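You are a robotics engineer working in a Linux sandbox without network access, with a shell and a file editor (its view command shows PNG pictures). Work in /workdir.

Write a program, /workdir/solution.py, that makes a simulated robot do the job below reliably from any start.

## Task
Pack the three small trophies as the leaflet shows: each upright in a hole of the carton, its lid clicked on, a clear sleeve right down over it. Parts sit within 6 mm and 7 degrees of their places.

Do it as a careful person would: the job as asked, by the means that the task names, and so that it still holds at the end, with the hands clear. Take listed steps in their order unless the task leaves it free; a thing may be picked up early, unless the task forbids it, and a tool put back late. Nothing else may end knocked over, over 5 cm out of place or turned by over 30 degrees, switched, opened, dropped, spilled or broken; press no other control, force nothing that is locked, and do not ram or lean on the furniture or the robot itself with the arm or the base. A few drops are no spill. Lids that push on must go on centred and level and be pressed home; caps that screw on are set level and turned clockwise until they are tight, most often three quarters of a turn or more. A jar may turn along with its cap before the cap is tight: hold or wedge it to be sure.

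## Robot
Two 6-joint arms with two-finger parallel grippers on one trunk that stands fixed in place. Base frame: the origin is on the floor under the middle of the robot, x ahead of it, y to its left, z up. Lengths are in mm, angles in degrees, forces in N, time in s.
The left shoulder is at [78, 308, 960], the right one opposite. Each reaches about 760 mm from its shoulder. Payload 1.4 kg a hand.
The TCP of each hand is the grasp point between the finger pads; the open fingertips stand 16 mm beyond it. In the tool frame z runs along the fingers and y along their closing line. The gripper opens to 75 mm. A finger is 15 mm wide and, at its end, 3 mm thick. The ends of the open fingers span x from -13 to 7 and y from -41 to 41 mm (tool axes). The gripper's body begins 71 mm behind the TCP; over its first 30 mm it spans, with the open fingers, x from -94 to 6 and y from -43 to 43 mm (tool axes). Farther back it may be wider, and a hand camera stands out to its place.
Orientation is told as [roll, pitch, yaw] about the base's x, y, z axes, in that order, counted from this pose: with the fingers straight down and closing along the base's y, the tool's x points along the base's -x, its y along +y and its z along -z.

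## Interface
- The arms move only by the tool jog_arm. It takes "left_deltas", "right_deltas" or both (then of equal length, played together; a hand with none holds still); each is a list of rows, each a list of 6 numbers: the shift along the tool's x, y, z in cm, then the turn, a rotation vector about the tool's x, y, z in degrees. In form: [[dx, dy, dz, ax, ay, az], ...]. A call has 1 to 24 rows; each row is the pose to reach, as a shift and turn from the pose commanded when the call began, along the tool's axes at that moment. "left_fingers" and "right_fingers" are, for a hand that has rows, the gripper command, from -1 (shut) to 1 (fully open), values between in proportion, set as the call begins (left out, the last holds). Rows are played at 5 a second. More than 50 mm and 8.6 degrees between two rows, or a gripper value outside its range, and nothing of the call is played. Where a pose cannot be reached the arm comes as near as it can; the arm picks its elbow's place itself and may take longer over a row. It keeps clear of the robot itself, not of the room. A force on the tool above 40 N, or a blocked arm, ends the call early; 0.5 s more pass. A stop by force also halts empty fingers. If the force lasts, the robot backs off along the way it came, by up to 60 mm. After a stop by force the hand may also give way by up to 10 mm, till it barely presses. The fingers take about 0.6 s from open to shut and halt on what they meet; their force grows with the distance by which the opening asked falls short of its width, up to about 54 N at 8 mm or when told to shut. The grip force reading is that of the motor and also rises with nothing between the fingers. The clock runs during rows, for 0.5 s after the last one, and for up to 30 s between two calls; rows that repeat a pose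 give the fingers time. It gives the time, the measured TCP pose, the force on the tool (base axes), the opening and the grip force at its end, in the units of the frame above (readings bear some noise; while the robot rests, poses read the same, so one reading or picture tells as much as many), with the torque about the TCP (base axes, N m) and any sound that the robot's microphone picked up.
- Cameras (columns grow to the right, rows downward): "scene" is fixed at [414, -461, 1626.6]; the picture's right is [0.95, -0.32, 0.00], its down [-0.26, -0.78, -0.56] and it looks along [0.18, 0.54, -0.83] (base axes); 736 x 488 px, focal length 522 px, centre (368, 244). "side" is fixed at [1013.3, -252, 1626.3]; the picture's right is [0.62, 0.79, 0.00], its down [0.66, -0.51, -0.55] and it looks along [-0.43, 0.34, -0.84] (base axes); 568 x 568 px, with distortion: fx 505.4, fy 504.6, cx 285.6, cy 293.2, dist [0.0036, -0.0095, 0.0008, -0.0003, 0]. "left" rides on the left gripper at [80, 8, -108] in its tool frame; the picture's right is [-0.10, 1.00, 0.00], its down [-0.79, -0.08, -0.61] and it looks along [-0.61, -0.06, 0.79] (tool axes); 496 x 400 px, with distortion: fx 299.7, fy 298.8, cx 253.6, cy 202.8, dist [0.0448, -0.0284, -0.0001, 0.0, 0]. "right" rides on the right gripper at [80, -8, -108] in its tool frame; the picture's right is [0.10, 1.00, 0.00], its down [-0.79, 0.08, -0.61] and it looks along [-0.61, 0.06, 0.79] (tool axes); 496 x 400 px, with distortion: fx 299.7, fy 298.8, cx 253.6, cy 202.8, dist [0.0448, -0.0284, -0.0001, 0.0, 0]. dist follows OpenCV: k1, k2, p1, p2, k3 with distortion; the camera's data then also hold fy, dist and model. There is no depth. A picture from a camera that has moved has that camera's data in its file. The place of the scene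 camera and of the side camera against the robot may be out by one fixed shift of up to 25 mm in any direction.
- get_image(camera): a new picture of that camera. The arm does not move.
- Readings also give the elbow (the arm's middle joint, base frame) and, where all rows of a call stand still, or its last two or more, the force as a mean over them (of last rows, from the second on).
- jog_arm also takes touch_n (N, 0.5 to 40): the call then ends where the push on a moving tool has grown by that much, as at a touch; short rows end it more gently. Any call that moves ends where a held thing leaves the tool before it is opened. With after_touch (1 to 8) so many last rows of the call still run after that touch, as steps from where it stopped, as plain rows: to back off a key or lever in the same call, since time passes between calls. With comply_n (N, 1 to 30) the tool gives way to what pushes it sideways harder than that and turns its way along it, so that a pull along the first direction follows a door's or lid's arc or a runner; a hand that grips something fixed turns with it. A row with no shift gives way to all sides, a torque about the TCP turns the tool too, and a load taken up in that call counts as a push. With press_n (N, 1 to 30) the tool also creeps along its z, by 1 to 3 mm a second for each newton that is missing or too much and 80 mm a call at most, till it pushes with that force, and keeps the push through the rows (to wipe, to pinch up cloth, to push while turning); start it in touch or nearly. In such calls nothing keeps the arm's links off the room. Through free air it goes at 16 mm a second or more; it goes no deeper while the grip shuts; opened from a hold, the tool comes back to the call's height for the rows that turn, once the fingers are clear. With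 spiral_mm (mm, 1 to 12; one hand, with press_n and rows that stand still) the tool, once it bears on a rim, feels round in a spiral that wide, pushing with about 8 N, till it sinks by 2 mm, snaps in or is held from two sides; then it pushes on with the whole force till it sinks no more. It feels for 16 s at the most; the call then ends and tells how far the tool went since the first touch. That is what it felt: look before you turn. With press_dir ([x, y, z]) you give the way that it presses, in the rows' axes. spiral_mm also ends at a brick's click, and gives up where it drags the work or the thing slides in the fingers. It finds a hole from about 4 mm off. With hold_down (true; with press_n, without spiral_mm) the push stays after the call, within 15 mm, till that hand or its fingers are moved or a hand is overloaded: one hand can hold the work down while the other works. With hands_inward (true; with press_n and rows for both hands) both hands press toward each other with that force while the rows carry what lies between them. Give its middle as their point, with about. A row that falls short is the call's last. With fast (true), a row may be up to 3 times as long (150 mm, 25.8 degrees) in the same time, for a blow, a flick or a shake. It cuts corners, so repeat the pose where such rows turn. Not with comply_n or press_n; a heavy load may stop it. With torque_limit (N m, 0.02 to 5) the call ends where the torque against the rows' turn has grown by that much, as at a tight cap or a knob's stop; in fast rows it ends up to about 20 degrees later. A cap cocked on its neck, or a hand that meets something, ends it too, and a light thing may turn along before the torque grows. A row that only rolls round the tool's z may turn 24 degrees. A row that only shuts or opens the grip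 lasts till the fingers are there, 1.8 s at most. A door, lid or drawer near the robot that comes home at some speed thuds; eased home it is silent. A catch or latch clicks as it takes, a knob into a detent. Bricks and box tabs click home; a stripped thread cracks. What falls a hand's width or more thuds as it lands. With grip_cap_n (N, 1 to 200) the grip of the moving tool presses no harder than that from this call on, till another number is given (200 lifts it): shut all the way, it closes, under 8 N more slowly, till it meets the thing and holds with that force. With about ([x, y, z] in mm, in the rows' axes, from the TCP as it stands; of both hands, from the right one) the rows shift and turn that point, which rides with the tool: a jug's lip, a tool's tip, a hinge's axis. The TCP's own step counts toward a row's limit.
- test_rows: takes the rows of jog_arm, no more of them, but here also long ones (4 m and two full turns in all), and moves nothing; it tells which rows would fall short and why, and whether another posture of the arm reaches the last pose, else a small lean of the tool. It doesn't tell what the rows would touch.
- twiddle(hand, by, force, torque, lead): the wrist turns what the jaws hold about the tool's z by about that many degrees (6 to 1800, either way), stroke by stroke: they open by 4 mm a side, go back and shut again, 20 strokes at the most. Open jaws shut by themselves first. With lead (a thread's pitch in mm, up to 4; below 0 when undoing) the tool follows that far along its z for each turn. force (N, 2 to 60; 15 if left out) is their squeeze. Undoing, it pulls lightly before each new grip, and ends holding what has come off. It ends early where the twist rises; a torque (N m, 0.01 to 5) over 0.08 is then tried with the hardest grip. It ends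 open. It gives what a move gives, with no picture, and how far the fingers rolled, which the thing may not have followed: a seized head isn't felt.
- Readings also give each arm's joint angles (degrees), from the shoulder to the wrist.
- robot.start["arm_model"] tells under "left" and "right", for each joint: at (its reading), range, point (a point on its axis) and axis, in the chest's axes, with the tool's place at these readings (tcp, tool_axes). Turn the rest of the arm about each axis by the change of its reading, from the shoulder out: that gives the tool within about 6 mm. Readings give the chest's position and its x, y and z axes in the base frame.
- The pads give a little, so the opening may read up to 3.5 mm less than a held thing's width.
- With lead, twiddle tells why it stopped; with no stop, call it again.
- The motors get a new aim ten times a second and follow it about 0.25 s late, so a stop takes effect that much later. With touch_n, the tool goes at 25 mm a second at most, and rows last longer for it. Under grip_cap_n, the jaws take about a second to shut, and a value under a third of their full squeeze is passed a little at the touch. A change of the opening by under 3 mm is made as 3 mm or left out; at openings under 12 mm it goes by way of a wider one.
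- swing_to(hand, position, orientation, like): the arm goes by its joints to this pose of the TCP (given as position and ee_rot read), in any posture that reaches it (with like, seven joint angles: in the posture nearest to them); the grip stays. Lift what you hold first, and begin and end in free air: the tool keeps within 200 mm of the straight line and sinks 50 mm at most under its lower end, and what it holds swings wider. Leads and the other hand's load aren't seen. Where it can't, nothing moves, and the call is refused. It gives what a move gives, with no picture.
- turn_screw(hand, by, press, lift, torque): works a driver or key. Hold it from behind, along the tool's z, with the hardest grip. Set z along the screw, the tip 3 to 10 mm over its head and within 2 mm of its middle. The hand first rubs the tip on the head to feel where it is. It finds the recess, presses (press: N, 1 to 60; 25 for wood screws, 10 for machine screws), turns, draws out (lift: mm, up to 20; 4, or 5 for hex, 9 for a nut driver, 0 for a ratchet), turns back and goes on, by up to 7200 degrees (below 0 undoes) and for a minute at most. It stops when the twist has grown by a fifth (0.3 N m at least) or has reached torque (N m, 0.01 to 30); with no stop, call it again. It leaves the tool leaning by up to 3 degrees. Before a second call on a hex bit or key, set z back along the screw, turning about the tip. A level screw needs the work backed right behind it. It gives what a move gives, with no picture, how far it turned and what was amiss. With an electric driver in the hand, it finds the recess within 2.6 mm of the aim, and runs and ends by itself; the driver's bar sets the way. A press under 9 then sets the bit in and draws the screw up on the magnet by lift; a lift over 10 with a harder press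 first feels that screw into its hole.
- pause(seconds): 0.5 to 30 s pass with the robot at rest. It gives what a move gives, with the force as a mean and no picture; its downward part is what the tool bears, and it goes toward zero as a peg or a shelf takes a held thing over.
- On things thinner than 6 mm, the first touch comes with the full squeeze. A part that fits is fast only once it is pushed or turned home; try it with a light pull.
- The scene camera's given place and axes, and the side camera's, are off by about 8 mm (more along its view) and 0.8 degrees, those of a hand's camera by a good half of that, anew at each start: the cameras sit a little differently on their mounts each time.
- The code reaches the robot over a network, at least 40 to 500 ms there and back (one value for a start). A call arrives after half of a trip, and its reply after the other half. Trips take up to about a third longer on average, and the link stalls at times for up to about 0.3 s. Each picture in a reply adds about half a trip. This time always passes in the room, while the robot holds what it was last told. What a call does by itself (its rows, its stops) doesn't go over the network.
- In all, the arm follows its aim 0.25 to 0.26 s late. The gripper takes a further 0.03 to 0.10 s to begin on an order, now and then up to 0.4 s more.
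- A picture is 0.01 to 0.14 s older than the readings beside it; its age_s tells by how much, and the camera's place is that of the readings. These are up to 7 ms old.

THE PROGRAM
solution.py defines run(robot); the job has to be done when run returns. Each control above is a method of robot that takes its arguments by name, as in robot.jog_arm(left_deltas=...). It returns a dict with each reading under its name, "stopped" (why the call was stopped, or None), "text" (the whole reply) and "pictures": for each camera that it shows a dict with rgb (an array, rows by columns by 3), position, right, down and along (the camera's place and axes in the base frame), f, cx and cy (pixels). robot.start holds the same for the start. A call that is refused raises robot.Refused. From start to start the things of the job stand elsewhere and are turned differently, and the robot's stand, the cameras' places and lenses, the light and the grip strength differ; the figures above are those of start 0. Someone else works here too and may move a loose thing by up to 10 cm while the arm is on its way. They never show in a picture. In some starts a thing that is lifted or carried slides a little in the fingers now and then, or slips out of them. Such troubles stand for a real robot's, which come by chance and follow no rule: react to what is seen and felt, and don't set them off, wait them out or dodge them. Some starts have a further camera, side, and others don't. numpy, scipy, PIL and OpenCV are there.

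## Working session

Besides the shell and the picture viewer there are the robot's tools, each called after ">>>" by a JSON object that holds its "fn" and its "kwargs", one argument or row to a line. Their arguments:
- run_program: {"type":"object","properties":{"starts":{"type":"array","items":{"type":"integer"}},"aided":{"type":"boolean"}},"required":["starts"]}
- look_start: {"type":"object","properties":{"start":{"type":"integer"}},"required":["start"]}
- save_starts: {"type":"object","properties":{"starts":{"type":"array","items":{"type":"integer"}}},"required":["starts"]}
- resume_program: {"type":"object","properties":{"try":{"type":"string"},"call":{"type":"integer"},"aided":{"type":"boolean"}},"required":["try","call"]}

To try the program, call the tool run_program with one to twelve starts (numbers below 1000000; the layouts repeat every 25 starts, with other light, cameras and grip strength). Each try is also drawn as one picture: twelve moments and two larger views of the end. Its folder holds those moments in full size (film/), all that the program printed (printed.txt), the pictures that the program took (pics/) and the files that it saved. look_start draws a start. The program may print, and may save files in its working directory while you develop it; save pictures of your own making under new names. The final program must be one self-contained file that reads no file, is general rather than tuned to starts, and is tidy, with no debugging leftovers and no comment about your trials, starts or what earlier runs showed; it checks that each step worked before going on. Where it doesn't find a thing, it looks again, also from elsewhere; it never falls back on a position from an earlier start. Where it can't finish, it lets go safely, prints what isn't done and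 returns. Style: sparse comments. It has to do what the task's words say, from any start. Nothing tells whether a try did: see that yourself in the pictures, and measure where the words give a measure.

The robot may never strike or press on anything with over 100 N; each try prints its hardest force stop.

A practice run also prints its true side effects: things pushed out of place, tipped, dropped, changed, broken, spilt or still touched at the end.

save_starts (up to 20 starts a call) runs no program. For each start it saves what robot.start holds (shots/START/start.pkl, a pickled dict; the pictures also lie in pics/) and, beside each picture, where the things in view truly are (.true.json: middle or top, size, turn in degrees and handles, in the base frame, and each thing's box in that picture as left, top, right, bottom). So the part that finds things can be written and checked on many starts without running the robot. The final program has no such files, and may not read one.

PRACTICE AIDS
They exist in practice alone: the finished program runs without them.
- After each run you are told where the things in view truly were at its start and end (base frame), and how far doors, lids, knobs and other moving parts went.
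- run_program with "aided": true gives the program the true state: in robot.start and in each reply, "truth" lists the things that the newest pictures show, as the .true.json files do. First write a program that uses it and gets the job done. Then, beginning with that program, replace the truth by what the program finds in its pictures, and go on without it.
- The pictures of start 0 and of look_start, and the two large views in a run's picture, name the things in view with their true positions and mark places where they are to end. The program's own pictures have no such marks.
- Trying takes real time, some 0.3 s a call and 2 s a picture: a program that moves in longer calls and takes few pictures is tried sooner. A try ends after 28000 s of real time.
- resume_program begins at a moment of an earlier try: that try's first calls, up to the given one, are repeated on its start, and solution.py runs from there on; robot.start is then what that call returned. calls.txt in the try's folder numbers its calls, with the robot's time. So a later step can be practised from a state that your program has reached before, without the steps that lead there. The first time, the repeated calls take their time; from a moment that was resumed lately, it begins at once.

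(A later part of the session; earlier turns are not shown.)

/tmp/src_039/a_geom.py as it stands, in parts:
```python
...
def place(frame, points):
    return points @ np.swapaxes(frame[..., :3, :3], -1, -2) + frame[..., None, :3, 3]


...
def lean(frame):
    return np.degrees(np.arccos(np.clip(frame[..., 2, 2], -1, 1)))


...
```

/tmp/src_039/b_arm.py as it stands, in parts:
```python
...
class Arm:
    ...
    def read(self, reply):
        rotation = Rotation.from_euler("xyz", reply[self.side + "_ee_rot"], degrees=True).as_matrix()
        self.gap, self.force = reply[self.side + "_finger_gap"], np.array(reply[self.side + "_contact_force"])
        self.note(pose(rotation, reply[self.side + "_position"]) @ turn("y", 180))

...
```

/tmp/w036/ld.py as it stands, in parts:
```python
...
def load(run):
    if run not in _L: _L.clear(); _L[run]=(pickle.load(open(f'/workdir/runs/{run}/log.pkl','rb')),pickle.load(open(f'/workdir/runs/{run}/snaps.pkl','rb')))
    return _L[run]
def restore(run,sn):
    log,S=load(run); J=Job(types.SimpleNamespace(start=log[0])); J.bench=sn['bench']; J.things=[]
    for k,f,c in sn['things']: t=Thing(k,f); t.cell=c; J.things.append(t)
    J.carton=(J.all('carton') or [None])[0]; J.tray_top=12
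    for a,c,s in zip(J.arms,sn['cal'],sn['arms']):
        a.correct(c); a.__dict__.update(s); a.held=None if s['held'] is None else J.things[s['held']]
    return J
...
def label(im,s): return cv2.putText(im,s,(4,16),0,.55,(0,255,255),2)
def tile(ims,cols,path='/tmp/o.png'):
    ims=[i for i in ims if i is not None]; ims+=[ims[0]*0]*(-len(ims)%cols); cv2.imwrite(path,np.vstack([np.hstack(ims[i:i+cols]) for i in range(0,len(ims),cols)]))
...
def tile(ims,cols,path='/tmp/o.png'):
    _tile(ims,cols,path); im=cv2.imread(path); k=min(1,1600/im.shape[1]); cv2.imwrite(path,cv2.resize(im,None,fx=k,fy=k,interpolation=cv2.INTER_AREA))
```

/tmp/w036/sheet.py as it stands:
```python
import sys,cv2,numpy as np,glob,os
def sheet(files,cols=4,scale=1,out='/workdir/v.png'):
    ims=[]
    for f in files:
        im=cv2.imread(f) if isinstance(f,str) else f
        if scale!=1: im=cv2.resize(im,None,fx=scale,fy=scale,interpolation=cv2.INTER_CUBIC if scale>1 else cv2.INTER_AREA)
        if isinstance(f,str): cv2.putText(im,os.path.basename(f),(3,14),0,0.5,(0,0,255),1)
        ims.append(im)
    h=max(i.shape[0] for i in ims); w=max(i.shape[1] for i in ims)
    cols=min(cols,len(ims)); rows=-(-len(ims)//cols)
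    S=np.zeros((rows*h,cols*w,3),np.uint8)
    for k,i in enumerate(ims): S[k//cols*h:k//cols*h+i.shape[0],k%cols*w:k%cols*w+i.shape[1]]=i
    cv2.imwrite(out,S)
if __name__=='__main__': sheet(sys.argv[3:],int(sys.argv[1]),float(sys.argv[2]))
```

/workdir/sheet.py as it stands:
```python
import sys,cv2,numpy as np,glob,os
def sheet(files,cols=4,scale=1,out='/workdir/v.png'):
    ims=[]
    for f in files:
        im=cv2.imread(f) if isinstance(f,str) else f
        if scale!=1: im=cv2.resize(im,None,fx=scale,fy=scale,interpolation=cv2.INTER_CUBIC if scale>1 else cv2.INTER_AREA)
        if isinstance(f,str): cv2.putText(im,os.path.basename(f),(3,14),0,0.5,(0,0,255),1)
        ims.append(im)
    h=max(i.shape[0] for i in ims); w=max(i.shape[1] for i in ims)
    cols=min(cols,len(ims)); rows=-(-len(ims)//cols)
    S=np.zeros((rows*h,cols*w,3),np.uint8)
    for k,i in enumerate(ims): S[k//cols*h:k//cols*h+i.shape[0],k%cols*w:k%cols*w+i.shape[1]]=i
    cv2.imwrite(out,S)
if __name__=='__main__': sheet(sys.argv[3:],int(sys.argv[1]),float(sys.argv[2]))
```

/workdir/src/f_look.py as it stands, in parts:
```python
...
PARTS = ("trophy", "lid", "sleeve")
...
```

>>> {"fn": "run_program", "kwargs": {
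  "starts": [1,4,5,7,20,21,23,64],
  "aided": true
}}

```text
start 1: the program ran to its end; ended at 1440 s after 639 calls; force stops 0; side effects: none; picture: runs/039_start1/film.png
truly, at the start (base frame, mm): three-cell carton middle [421.0, 272.0, 762.0], turned -44.0 degrees; small trophy middle [197.0, 587.0, 772.0], turned -141.0 degrees; clear sleeve middle [570.0, 16.0, 827.0], turned -49.0 degrees; small trophy middle [259.0, 535.0, 772.0], turned 56.0 degrees; clear sleeve middle [658.0, 89.0, 827.0], turned -136.0 degrees; small trophy middle [317.0, 478.0, 772.0], turned -124.0 degrees; clear sleeve middle [724.0, 150.0, 827.0], turned -49.0 degrees; small lid middle [519.0, 93.0, 766.0], turned -49.0 degrees; small lid middle [587.0, 152.0, 766.0], turned -49.0 degrees; small lid middle [655.0, 211.0, 766.0], turned -49.0 degrees; small crate middle [258.0, 533.0, 773.0], turned -42.0 degrees; two-handled cup middle [105.0, 703.0, 779.0], turned -48.0 degrees; champion plate middle [24.0, 644.0, 778.0], turned -48.0 degrees; slotted block middle [24.0, 644.0, 758.0], turned -48.0 degrees; upper deck middle [184.0, 808.0, 781.0], turned -48.0 degrees; knobbed lid middle [-38.0, 750.0, 762.0], turned -48.0 degrees
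truly, at the end (base frame, mm): three-cell carton middle [421.0, 272.0, 762.0], turned -43.0 degrees; small trophy middle [416.0, 271.0, 822.0], turned -164.0 degrees; clear sleeve middle [418.0, 271.0, 849.0], turned 13.0 degrees; small trophy middle [361.0, 324.0, 822.0], turned -103.0 degrees; clear sleeve middle [479.0, 217.0, 849.0], turned -120.0 degrees; small trophy middle [475.0, 218.0, 822.0], turned 164.0 degrees; clear sleeve middle [724.0, 150.0, 827.0], turned -49.0 degrees; small lid middle [534.0, 187.0, 767.0], turned -32.0 degrees; small lid middle [420.0, 271.0, 909.0], turned 0.0 degrees; small lid middle [479.0, 217.0, 909.0], turned -33.0 degrees; small crate middle [258.0, 533.0, 773.0], turned -42.0 degrees
Trying again: a lid slipped from the left hand.
Trying again: no lid can be reached.
Trying again: no lid can be reached.
Trying again: no lid can be reached.
Trying again: no lid can be reached.
Trying again: no lid can be reached.
Trying again: no lid can be reached.
Trying again: a sleeve slipped from the right hand.
Trying again: no lid can be reached.
Trying again: no lid can be reached.
Trying again: no lid can be reached.
Giving up: too much went wrong.
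Not done: lid in cell 1, sleeve in cell 1.

start 4: the program ran to its end; ended at 1226 s after 669 calls; force stops 0; side effects: none; picture: runs/039_start4/film.png
truly, at the start (base frame, mm): three-cell carton middle [493.0, -61.0, 750.0], turned -99.0 degrees; small trophy middle [541.0, 326.0, 760.0], turned 169.0 degrees; clear sleeve middle [443.0, -336.0, 815.0], turned -77.0 degrees; small trophy middle [540.0, 245.0, 760.0], turned 6.0 degrees; clear sleeve middle [551.0, -348.0, 815.0], turned -91.0 degrees; small trophy middle [534.0, 163.0, 760.0], turned -174.0 degrees; clear sleeve middle [654.0, -365.0, 815.0], turned -112.0 degrees; small lid middle [463.0, -254.0, 754.0], turned -91.0 degrees; small lid middle [553.0, -256.0, 754.0], turned -91.0 degrees; small lid middle [643.0, -258.0, 754.0], turned -91.0 degrees; champion plate middle [447.0, 477.0, 766.0], turned -91.0 degrees; slotted block middle [447.0, 477.0, 745.0], turned -91.0 degrees; two-handled cup middle [546.0, 466.0, 767.0], turned -91.0 degrees; sleeve tray middle [552.0, -308.0, 737.0], turned -91.0 degrees; small crate middle [539.0, 244.0, 761.0], turned -92.0 degrees; knobbed lid middle [473.0, 597.0, 750.0], turned -91.0 degrees
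truly, at the end (base frame, mm): three-cell carton middle [491.0, -60.0, 750.0], turned -99.0 degrees; small trophy middle [474.0, -140.0, 809.0], turned 165.0 degrees; clear sleeve middle [481.0, -139.0, 837.0], turned -52.0 degrees; small trophy middle [505.0, 24.0, 809.0], turned 82.0 degrees; clear sleeve middle [551.0, -348.0, 815.0], turned -91.0 degrees; small trophy middle [487.0, -63.0, 809.0], turned -151.0 degrees; clear sleeve middle [488.0, -62.0, 837.0], turned -46.0 degrees; small lid middle [491.0, -61.0, 897.0], turned -11.0 degrees; small lid middle [479.0, -141.0, 897.0], turned -62.0 degrees; small lid middle [622.0, -197.0, 755.0], turned -58.0 degrees; champion plate middle [447.0, 477.0, 766.0], turned -91.0 degrees; slotted block middle [447.0, 477.0, 745.0], turned -91.0 degrees; two-handled cup middle [546.0, 466.0, 767.0], turned -91.0 degrees; small crate middle [539.0, 244.0, 761.0], turned -92.0 degrees; folded yellow t-shirt middle [548.0, -555.0, 783.0], turned -91.0 degrees; sleeve tray middle [552.0, -308.0, 737.0], turned -91.0 degrees
Trying again: a lid slipped from the right hand.
Trying again: no lid can be reached.
Trying again: no lid can be reached.
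Trying again: no lid can be reached.
Trying again: a sleeve slipped from the right hand.
Trying again: no lid can be reached.
Trying again: no lid can be reached.
Trying again: no lid can be reached.
Trying again: no lid can be reached.
Trying again: no lid can be reached.
Trying again: no lid can be reached.
Giving up: too much went wrong.
Not done: lid in cell 1, sleeve in cell 1.

start 5: the program ran to its end; ended at 889 s after 569 calls; force stops 0; side effects: none; picture: runs/039_start5/film.png
truly, at the start (base frame, mm): three-cell carton middle [570.0, 5.0, 766.0], turned -83.0 degrees; small trophy middle [577.0, 396.0, 776.0], turned 169.0 degrees; clear sleeve middle [532.0, -282.0, 831.0], turned -83.0 degrees; small trophy middle [576.0, 315.0, 776.0], turned 6.0 degrees; clear sleeve middle [633.0, -270.0, 831.0], turned -83.0 degrees; small trophy middle [570.0, 233.0, 776.0], turned -174.0 degrees; clear sleeve middle [735.0, -257.0, 831.0], turned -83.0 degrees; small lid middle [533.0, -189.0, 770.0], turned -83.0 degrees; small lid middle [622.0, -178.0, 770.0], turned -83.0 degrees; small lid middle [712.0, -168.0, 770.0], turned -83.0 degrees; champion plate middle [469.0, 543.0, 782.0], turned -85.0 degrees; slotted block middle [469.0, 543.0, 762.0], turned -85.0 degrees; small crate middle [575.0, 314.0, 777.0], turned -93.0 degrees; two-handled cup middle [570.0, 542.0, 783.0], turned -85.0 degrees; sleeve tray middle [629.0, -230.0, 753.0], turned -83.0 degrees; knobbed lid middle [483.0, 665.0, 766.0], turned -85.0 degrees
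truly, at the end (base frame, mm): three-cell carton middle [569.0, 5.0, 766.0], turned -83.0 degrees; small trophy middle [565.0, 7.0, 825.0], turned 142.0 degrees; clear sleeve middle [577.0, -76.0, 853.0], turned -27.0 degrees; small trophy middle [559.0, 89.0, 825.0], turned 90.0 degrees; clear sleeve middle [559.0, 85.0, 853.0], turned -56.0 degrees; small trophy middle [574.0, -73.0, 825.0], turned 145.0 degrees; clear sleeve middle [569.0, 5.0, 853.0], turned -78.0 degrees; small lid middle [559.0, 85.0, 913.0], turned -60.0 degrees; small lid middle [578.0, -75.0, 913.0], turned -65.0 degrees; small lid middle [568.0, 4.0, 913.0], turned -56.0 degrees; champion plate middle [469.0, 543.0, 782.0], turned -85.0 degrees; small crate middle [575.0, 314.0, 777.0], turned -93.0 degrees; slotted block middle [469.0, 543.0, 762.0], turned -85.0 degrees; two-handled cup middle [570.0, 542.0, 783.0], turned -85.0 degrees
Trying again: a sleeve slipped from the right hand.
All three trophies are packed.

start 7: the program ran to its end; ended at 1054 s after 606 calls; force stops 0; side effects: none; picture: runs/039_start7/film.png
truly, at the start (base frame, mm): three-cell carton middle [404.0, 1.0, 756.0], turned -86.0 degrees; small trophy middle [451.0, 381.0, 766.0], turned 175.0 degrees; clear sleeve middle [398.0, -282.0, 821.0], turned -91.0 degrees; small trophy middle [458.0, 300.0, 766.0], turned 12.0 degrees; clear sleeve middle [500.0, -284.0, 821.0], turned -91.0 degrees; small trophy middle [461.0, 219.0, 766.0], turned -168.0 degrees; clear sleeve middle [602.0, -287.0, 821.0], turned -91.0 degrees; small lid middle [412.0, -190.0, 760.0], turned -91.0 degrees; small lid middle [502.0, -192.0, 760.0], turned -91.0 degrees; small lid middle [592.0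, -194.0, 760.0], turned -91.0 degrees; champion plate middle [373.0, 541.0, 772.0], turned -90.0 degrees; small crate middle [457.0, 300.0, 767.0], turned -86.0 degrees; slotted block middle [373.0, 541.0, 752.0], turned -90.0 degrees; two-handled cup middle [473.0, 531.0, 773.0], turned -90.0 degrees; knobbed lid middle [397.0, 661.0, 756.0], turned -90.0 degrees; sleeve tray middle [501.0, -244.0, 743.0], turned -91.0 degrees
truly, at the end (base frame, mm): three-cell carton middle [403.0, 1.0, 756.0], turned -86.0 degrees; small trophy middle [404.0, -78.0, 816.0], turned 162.0 degrees; clear sleeve middle [407.0, -82.0, 843.0], turned -64.0 degrees; small trophy middle [398.0, 86.0, 816.0], turned 72.0 degrees; clear sleeve middle [397.0, 83.0, 843.0], turned -26.0 degrees; small trophy middle [398.0, 0.0, 816.0], turned -173.0 degrees; clear sleeve middle [400.0, -1.0, 843.0], turned -17.0 degrees; small lid middle [396.0, 82.0, 903.0], turned -18.0 degrees; small lid middle [408.0, -80.0, 903.0], turned -53.0 degrees; small lid middle [402.0, 0.0, 903.0], turned -43.0 degrees; small crate middle [457.0, 300.0, 767.0], turned -86.0 degrees; folded yellow t-shirt middle [496.0, -489.0, 789.0], turned -89.0 degrees; champion plate middle [373.0, 541.0, 772.0], turned -90.0 degrees; folded yellow t-shirt middle [504.0, -483.0, 768.0], turned -88.0 degrees; two-handled cup middle [473.0, 531.0, 773.0], turned -90.0 degrees; slotted block middle [373.0, 541.0, 752.0], turned -90.0 degrees
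Trying again: a lid slipped from the right hand.
Trying again: a sleeve slipped from the right hand.
All three trophies are packed.

start 20: the program ran to its end; ended at 1386 s after 780 calls; force stops 0; side effects: none; picture: runs/039_start20/film.png
truly, at the start (base frame, mm): three-cell carton middle [495.0, -123.0, 762.0], turned -105.0 degrees; small trophy middle [558.0, 265.0, 772.0], turned 170.0 degrees; clear sleeve middle [438.0, -386.0, 827.0], turned 87.0 degrees; small trophy middle [558.0, 184.0, 772.0], turned 7.0 degrees; clear sleeve middle [529.0, -417.0, 827.0], turned -100.0 degrees; small trophy middle [553.0, 103.0, 772.0], turned -173.0 degrees; clear sleeve middle [629.0, -434.0, 827.0], turned -100.0 degrees; small lid middle [455.0, -311.0, 766.0], turned -100.0 degrees; small lid middle [544.0, -326.0, 766.0], turned -100.0 degrees; small lid middle [633.0, -342.0, 766.0], turned -100.0 degrees; champion plate middle [502.0, 420.0, 778.0], turned -96.0 degrees; slotted block middle [502.0, 420.0, 757.0], turned -96.0 degrees; two-handled cup middle [600.0, 400.0, 779.0], turned -96.0 degrees; small crate middle [557.0, 184.0, 773.0], turned -92.0 degrees; knobbed lid middle [539.0, 537.0, 762.0], turned -96.0 degrees; sleeve tray middle [535.0, -378.0, 749.0], turned -100.0 degrees
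truly, at the end (base frame, mm): three-cell carton middle [493.0, -121.0, 762.0], turned -105.0 degrees; small trophy middle [467.0, -198.0, 821.0], turned 167.0 degrees; clear sleeve middle [472.0, -198.0, 849.0], turned 117.0 degrees; small trophy middle [516.0, -38.0, 821.0], turned 79.0 degrees; clear sleeve middle [673.0, -122.0, 779.0], turned -83.0 degrees; small trophy middle [489.0, -123.0, 821.0], turned -155.0 degrees; clear sleeve middle [490.0, -122.0, 849.0], turned -21.0 degrees; small lid middle [515.0, -43.0, 908.0], turned -29.0 degrees; small lid middle [493.0, -121.0, 909.0], turned -89.0 degrees; small lid middle [472.0, -199.0, 908.0], turned -76.0 degrees; champion plate middle [502.0, 420.0, 778.0], turned -96.0 degrees; slotted block middle [502.0, 420.0, 757.0], turned -96.0 degrees; two-handled cup middle [600.0, 400.0, 779.0], turned -96.0 degrees; sleeve tray middle [535.0, -378.0, 749.0], turned -100.0 degrees; small crate middle [557.0, 184.0, 773.0], turned -92.0 degrees; knobbed lid middle [539.0, 537.0, 762.0], turned -96.0 degrees
Trying again: a lid slipped from the right hand.
Trying again: a sleeve slipped from the right hand.
Trying again: a sleeve is nowhere to be seen.
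Trying again: no sleeve can be reached.
Trying again: no sleeve can be reached.
Trying again: no sleeve can be reached.
Trying again: no sleeve can be reached.
Trying again: no sleeve can be reached.
Trying again: no sleeve can be reached.
Giving up: too much went wrong.
Not done: sleeve in cell 1.

start 21: the program ran to its end; ended at 959 s after 678 calls; force stops 0; side effects: none; picture: runs/039_start21/film.png
truly, at the start (base frame, mm): three-cell carton middle [569.0, 13.0, 765.0], turned -87.0 degrees; small trophy middle [576.0, 393.0, 775.0], turned 180.0 degrees; clear sleeve middle [549.0, -268.0, 830.0], turned -88.0 degrees; small trophy middle [591.0, 314.0, 775.0], turned 17.0 degrees; clear sleeve middle [650.0, -266.0, 830.0], turned -88.0 degrees; small trophy middle [600.0, 233.0, 775.0], turned -163.0 degrees; clear sleeve middle [752.0, -263.0, 830.0], turned -88.0 degrees; small lid middle [558.0, -176.0, 769.0], turned -88.0 degrees; small lid middle [648.0, -174.0, 769.0], turned -88.0 degrees; small lid middle [738.0, -171.0, 769.0], turned -88.0 degrees; champion plate middle [474.0, 549.0, 781.0], turned -87.0 degrees; slotted block middle [474.0, 549.0, 761.0], turned -87.0 degrees; two-handled cup middle [575.0, 544.0, 782.0], turned -87.0 degrees; small crate middle [589.0, 313.0, 776.0], turned -82.0 degrees; knobbed lid middle [492.0, 670.0, 765.0], turned -87.0 degrees; sleeve tray middle [649.0, -226.0, 752.0], turned -88.0 degrees
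truly, at the end (base frame, mm): three-cell carton middle [567.0, 13.0, 765.0], turned -86.0 degrees; small trophy middle [569.0, -65.0, 824.0], turned 146.0 degrees; clear sleeve middle [571.0, -69.0, 852.0], turned -65.0 degrees; small trophy middle [562.0, 98.0, 824.0], turned 91.0 degrees; clear sleeve middle [563.0, 94.0, 852.0], turned -74.0 degrees; small trophy middle [564.0, 16.0, 824.0], turned 134.0 degrees; clear sleeve middle [566.0, 15.0, 852.0], turned -80.0 degrees; small lid middle [568.0, 13.0, 912.0], turned -84.0 degrees; small lid middle [572.0, -68.0, 912.0], turned -59.0 degrees; small lid middle [562.0, 93.0, 912.0], turned -47.0 degrees; champion plate middle [474.0, 549.0, 781.0], turned -87.0 degrees; small crate middle [589.0, 313.0, 776.0], turned -82.0 degrees; slotted block middle [474.0, 549.0, 761.0], turned -87.0 degrees; two-handled cup middle [575.0, 544.0, 782.0], turned -87.0 degrees; folded yellow t-shirt middle [647.0, -474.0, 798.0], turned -87.0 degrees; folded yellow t-shirt middle [654.0, -468.0, 777.0], turned -86.0 degrees
Trying again: a trophy slipped from the left hand.
All three trophies are packed.

start 23: the program ran to its end; ended at 1183 s after 665 calls; force stops 0; side effects: none; picture: runs/039_start23/film.png
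truly, at the start (base frame, mm): three-cell carton middle [439.0, 43.0, 758.0], turned -85.0 degrees; small trophy middle [422.0, 424.0, 768.0], turned 179.0 degrees; clear sleeve middle [454.0, -246.0, 823.0], turned -85.0 degrees; small trophy middle [435.0, 344.0, 768.0], turned 16.0 degrees; clear sleeve middle [546.0, -233.0, 823.0], turned -84.0 degrees; small trophy middle [443.0, 262.0, 768.0], turned -164.0 degrees; clear sleeve middle [658.0, -228.0, 823.0], turned -85.0 degrees; small lid middle [458.0, -153.0, 762.0], turned -85.0 degrees; small lid middle [548.0, -145.0, 762.0], turned -85.0 degrees; small lid middle [638.0, -138.0, 762.0], turned -85.0 degrees; small crate middle [434.0, 343.0, 769.0], turned -83.0 degrees; champion plate middle [361.0, 571.0, 774.0], turned -84.0 degrees; slotted block middle [361.0, 571.0, 754.0], turned -84.0 degrees; sleeve tray middle [552.0, -197.0, 745.0], turned -85.0 degrees; two-handled cup middle [461.0, 570.0, 775.0], turned -84.0 degrees; knobbed lid middle [374.0, 693.0, 758.0], turned -84.0 degrees
truly, at the end (base frame, mm): three-cell carton middle [438.0, 43.0, 758.0], turned -85.0 degrees; small trophy middle [441.0, -38.0, 818.0], turned 173.0 degrees; clear sleeve middle [443.0, -38.0, 845.0], turned -67.0 degrees; small trophy middle [431.0, 127.0, 818.0], turned 92.0 degrees; clear sleeve middle [694.0, 183.0, 775.0], turned -171.0 degrees; small trophy middle [434.0, 44.0, 818.0], turned 152.0 degrees; clear sleeve middle [429.0, 122.0, 845.0], turned -36.0 degrees; small lid middle [445.0, -38.0, 905.0], turned -37.0 degrees; small lid middle [431.0, 123.0, 905.0], turned -99.0 degrees; small lid middle [438.0, 42.0, 905.0], turned -33.0 degrees; small crate middle [434.0, 343.0, 769.0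], turned -83.0 degrees; champion plate middle [361.0, 571.0, 774.0], turned -84.0 degrees; folded yellow t-shirt middle [576.0, -444.0, 791.0], turned -84.0 degrees; two-handled cup middle [461.0, 570.0, 775.0], turned -84.0 degrees; folded yellow t-shirt middle [583.0, -438.0, 770.0], turned -83.0 degrees; slotted block middle [361.0, 571.0, 754.0], turned -84.0 degrees
Trying again: a sleeve slipped from the right hand.
Trying again: no sleeve can be reached.
Trying again: no sleeve can be reached.
Trying again: no sleeve can be reached.
Trying again: no sleeve can be reached.
Trying again: no sleeve can be reached.
Trying again: no sleeve can be reached.
Trying again: no sleeve can be reached.
Giving up: too much went wrong.
Not done: sleeve in cell 2.

start 64: the program ran to its end; ended at 1934 s after 942 calls; force stops 0; side effects: none; picture: runs/039_start64/film.png
truly, at the start (base frame, mm): three-cell carton middle [503.0, 278.0, 763.0], turned -51.0 degrees; small trophy middle [275.0, 577.0, 773.0], turned -150.0 degrees; clear sleeve middle [643.0, 28.0, 828.0], turned -53.0 degrees; small trophy middle [328.0, 516.0, 773.0], turned 48.0 degrees; clear sleeve middle [724.0, 89.0, 828.0], turned -53.0 degrees; small trophy middle [377.0, 451.0, 773.0], turned -132.0 degrees; clear sleeve middle [806.0, 150.0, 828.0], turned -53.0 degrees; small lid middle [597.0, 109.0, 767.0], turned -53.0 degrees; small lid middle [669.0, 163.0, 767.0], turned -53.0 degrees; small lid middle [741.0, 216.0, 767.0], turned -53.0 degrees; small crate middle [327.0, 515.0, 774.0], turned -51.0 degrees
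truly, at the end (base frame, mm): three-cell carton middle [503.0, 278.0, 763.0], turned -51.0 degrees; small trophy middle [499.0, 281.0, 822.0], turned 141.0 degrees; clear sleeve middle [632.0, 145.0, 832.0], turned -50.0 degrees; small trophy middle [448.0, 339.0, 822.0], turned -147.0 degrees; clear sleeve middle [725.0, 89.0, 828.0], turned -54.0 degrees; small trophy middle [550.0, 218.0, 822.0], turned 141.0 degrees; clear sleeve middle [554.0, 215.0, 850.0], turned -3.0 degrees; small lid middle [666.0, 99.0, 764.0], turned 1.0 degrees; small lid middle [502.0, 278.0, 910.0], turned -73.0 degrees; small lid middle [553.0, 216.0, 910.0], turned -46.0 degrees; small crate middle [327.0, 515.0, 774.0], turned -51.0 degrees
Trying again: a lid slipped from the left hand.
Trying again: no lid can be reached.
Trying again: no lid can be reached.
Trying again: no lid can be reached.
Trying again: a sleeve slipped from the left hand.
Trying again: a lid is nowhere to be seen.
Trying again: no lid can be reached.
Trying again: the sleeve is not where it was.
Trying again: the sleeve is not where it was.
Trying again: the sleeve is not where it was.
Trying again: the sleeve is not where it was.
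Giving up: too much went wrong.
Not done: lid in cell 1, sleeve in cell 1, sleeve in cell 2.
```

```bash
cd /workdir && cat > t.py <<'EOF'
exec(open('ld.py').read())
ims=[]
for s in (1,4,20,23,64):
    run=f'039_start{s}'; log,S=load(run)
    sn=[x for x in S if x['what']=='advance'][-1]; J=restore(run,sn)
    print(s,[(t.kind,place(inv(J.bench),t.middle)[0].round(),(inv(J.bench)@t.frame)[:3,2].round(2),int(lean(t.frame))) for t in J.things if t.kind in PARTS and t.cell is None], 'carton',(inv(J.bench)@J.carton.frame)[:3,3].round())
    T=[r['truth'] for r in log if r.get('truth')][-1]; print('   ',[(t['name'][-5:],t['centre'],t['tilt']) for t in T if t['name'][-3:] in('lid','eve') and t['tilt']>4])
    f=sorted(glob.glob(f'runs/{run}/film/*'))[-1]; ims.append(label(cv2.resize(cv2.imread(f),(736,488))[70:430,150:670].copy(),str(s)))
tile(ims,3)
EOF
OMP_NUM_THREADS=1 python3 t.py | sed 's/  */ /g;s/array//g' | cut -c1-300; grep -h "DROP" runs/039_*/log.txt | sed 's/  */ /g' | cut -c1-70
```

```text
1 [('sleeve', ([601., 28., 85.]), ([-0., 0., 1.]), 0), ('lid', ([435., -73., 27.]), ([-0.42, 0.02, 0.91]), 24)] carton [294. -87. 2.]
 [('l lid', [534.0, 187.0, 767.0], 27)]
4 [('sleeve', ([592., 34., 83.]), ([-0., -0., 1.]), 0), ('lid', ([449., 99., 2.]), ([ 0.47, 0.04, -0.88]), 152)] carton [307. -37. -0.]
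 [('l lid', [622.0, -197.0, 755.0], 27)]
20 [('sleeve', ([305., 126., 31.]), ([-0.15, 0.99, -0.01]), 90)] carton [310. -55. -3.]
 [('leeve', [673.0, -122.0, 779.0], 90)]
23 [('sleeve', ([191., 239., 32.]), ([-1. , -0.02, -0. ]), 90)] carton [299. -34. -3.]
 [('leeve', [694.0, 183.0, 775.0], 90)]
64 [('sleeve', ([481., -4., 86.]), ([ 0.14, -0. , 0.99]), 8), ('sleeve', ([584., 37., 82.]), ([-0., -0., 1.]), 0), ('lid', ([541., -1., 27.]), ([ 0., -0., 1.]), 0)] carton [294. -17. 1.]
 [('leeve', [632.0, 145.0, 832.0], 8), ('l lid', [666.0, 99.0, 764.0], 122)]
== DROP lid [490.8 199.2 929.3] ax[-0.05 -0.01 1. ] m0.55 n179 e5.2
== DROP sleeve [475.7 216.9 860.4] ax[0. 0. 1.] m0.46 n113 e3.3
== DROP lid [ 562. -255.4 850.5] ax[-0.1 -0.03 0.99] m0.63 n167 e6.0
== DROP sleeve [ 532.9 -155.8 988.7] ax[-0.16 -0.04 0.99] m0.40 n192 e
== DROP trophy [525. 242.3 850.2] ax[ 0.97 -0.17 0.17] m0.40 n177 e3.2
== DROP lid [567.4 10.7 906.9] ax[ 0.01 -0. 1. ] m0.47 n152 e3.9
== DROP sleeve [636.6 -11.3 965.8] ax[-0.07 -0.07 0.99] m0.43 n139 e3.
== DROP sleeve [489.2 67. 933.6] ax[-0.04 -0.03 1. ] m0.43 n123 e3.1
== DROP lid [ 606.3 -208.8 852.4] ax[-0.04 -0. 1. ] m0.54 n165 e4.8
== DROP sleeve [ 474.5 -140.7 794.3] ax[-0. 0.01 1. ] m0.50 n182 e4.7
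== DROP sleeve [580.7 -82.4 948.3] ax[-0.01 0. 1. ] m0.40 n137 e2.9
== DROP lid [613.3 182.4 912.2] ax[-0.19 0.02 0.98] m0.43 n176 e3.6
== DROP sleeve [613.8 158.8 959.2] ax[-0.14 0.05 0.99] m0.30 n130 e1.7
== DROP lid [ 500.7 -193.3 779.2] ax[-0.01 -0. 1. ] m0.57 n159 e5.1
== DROP sleeve [ 495.9 -286.3 774.6] ax[0.01 0.01 1. ] m0.42 n205 e3.9
```

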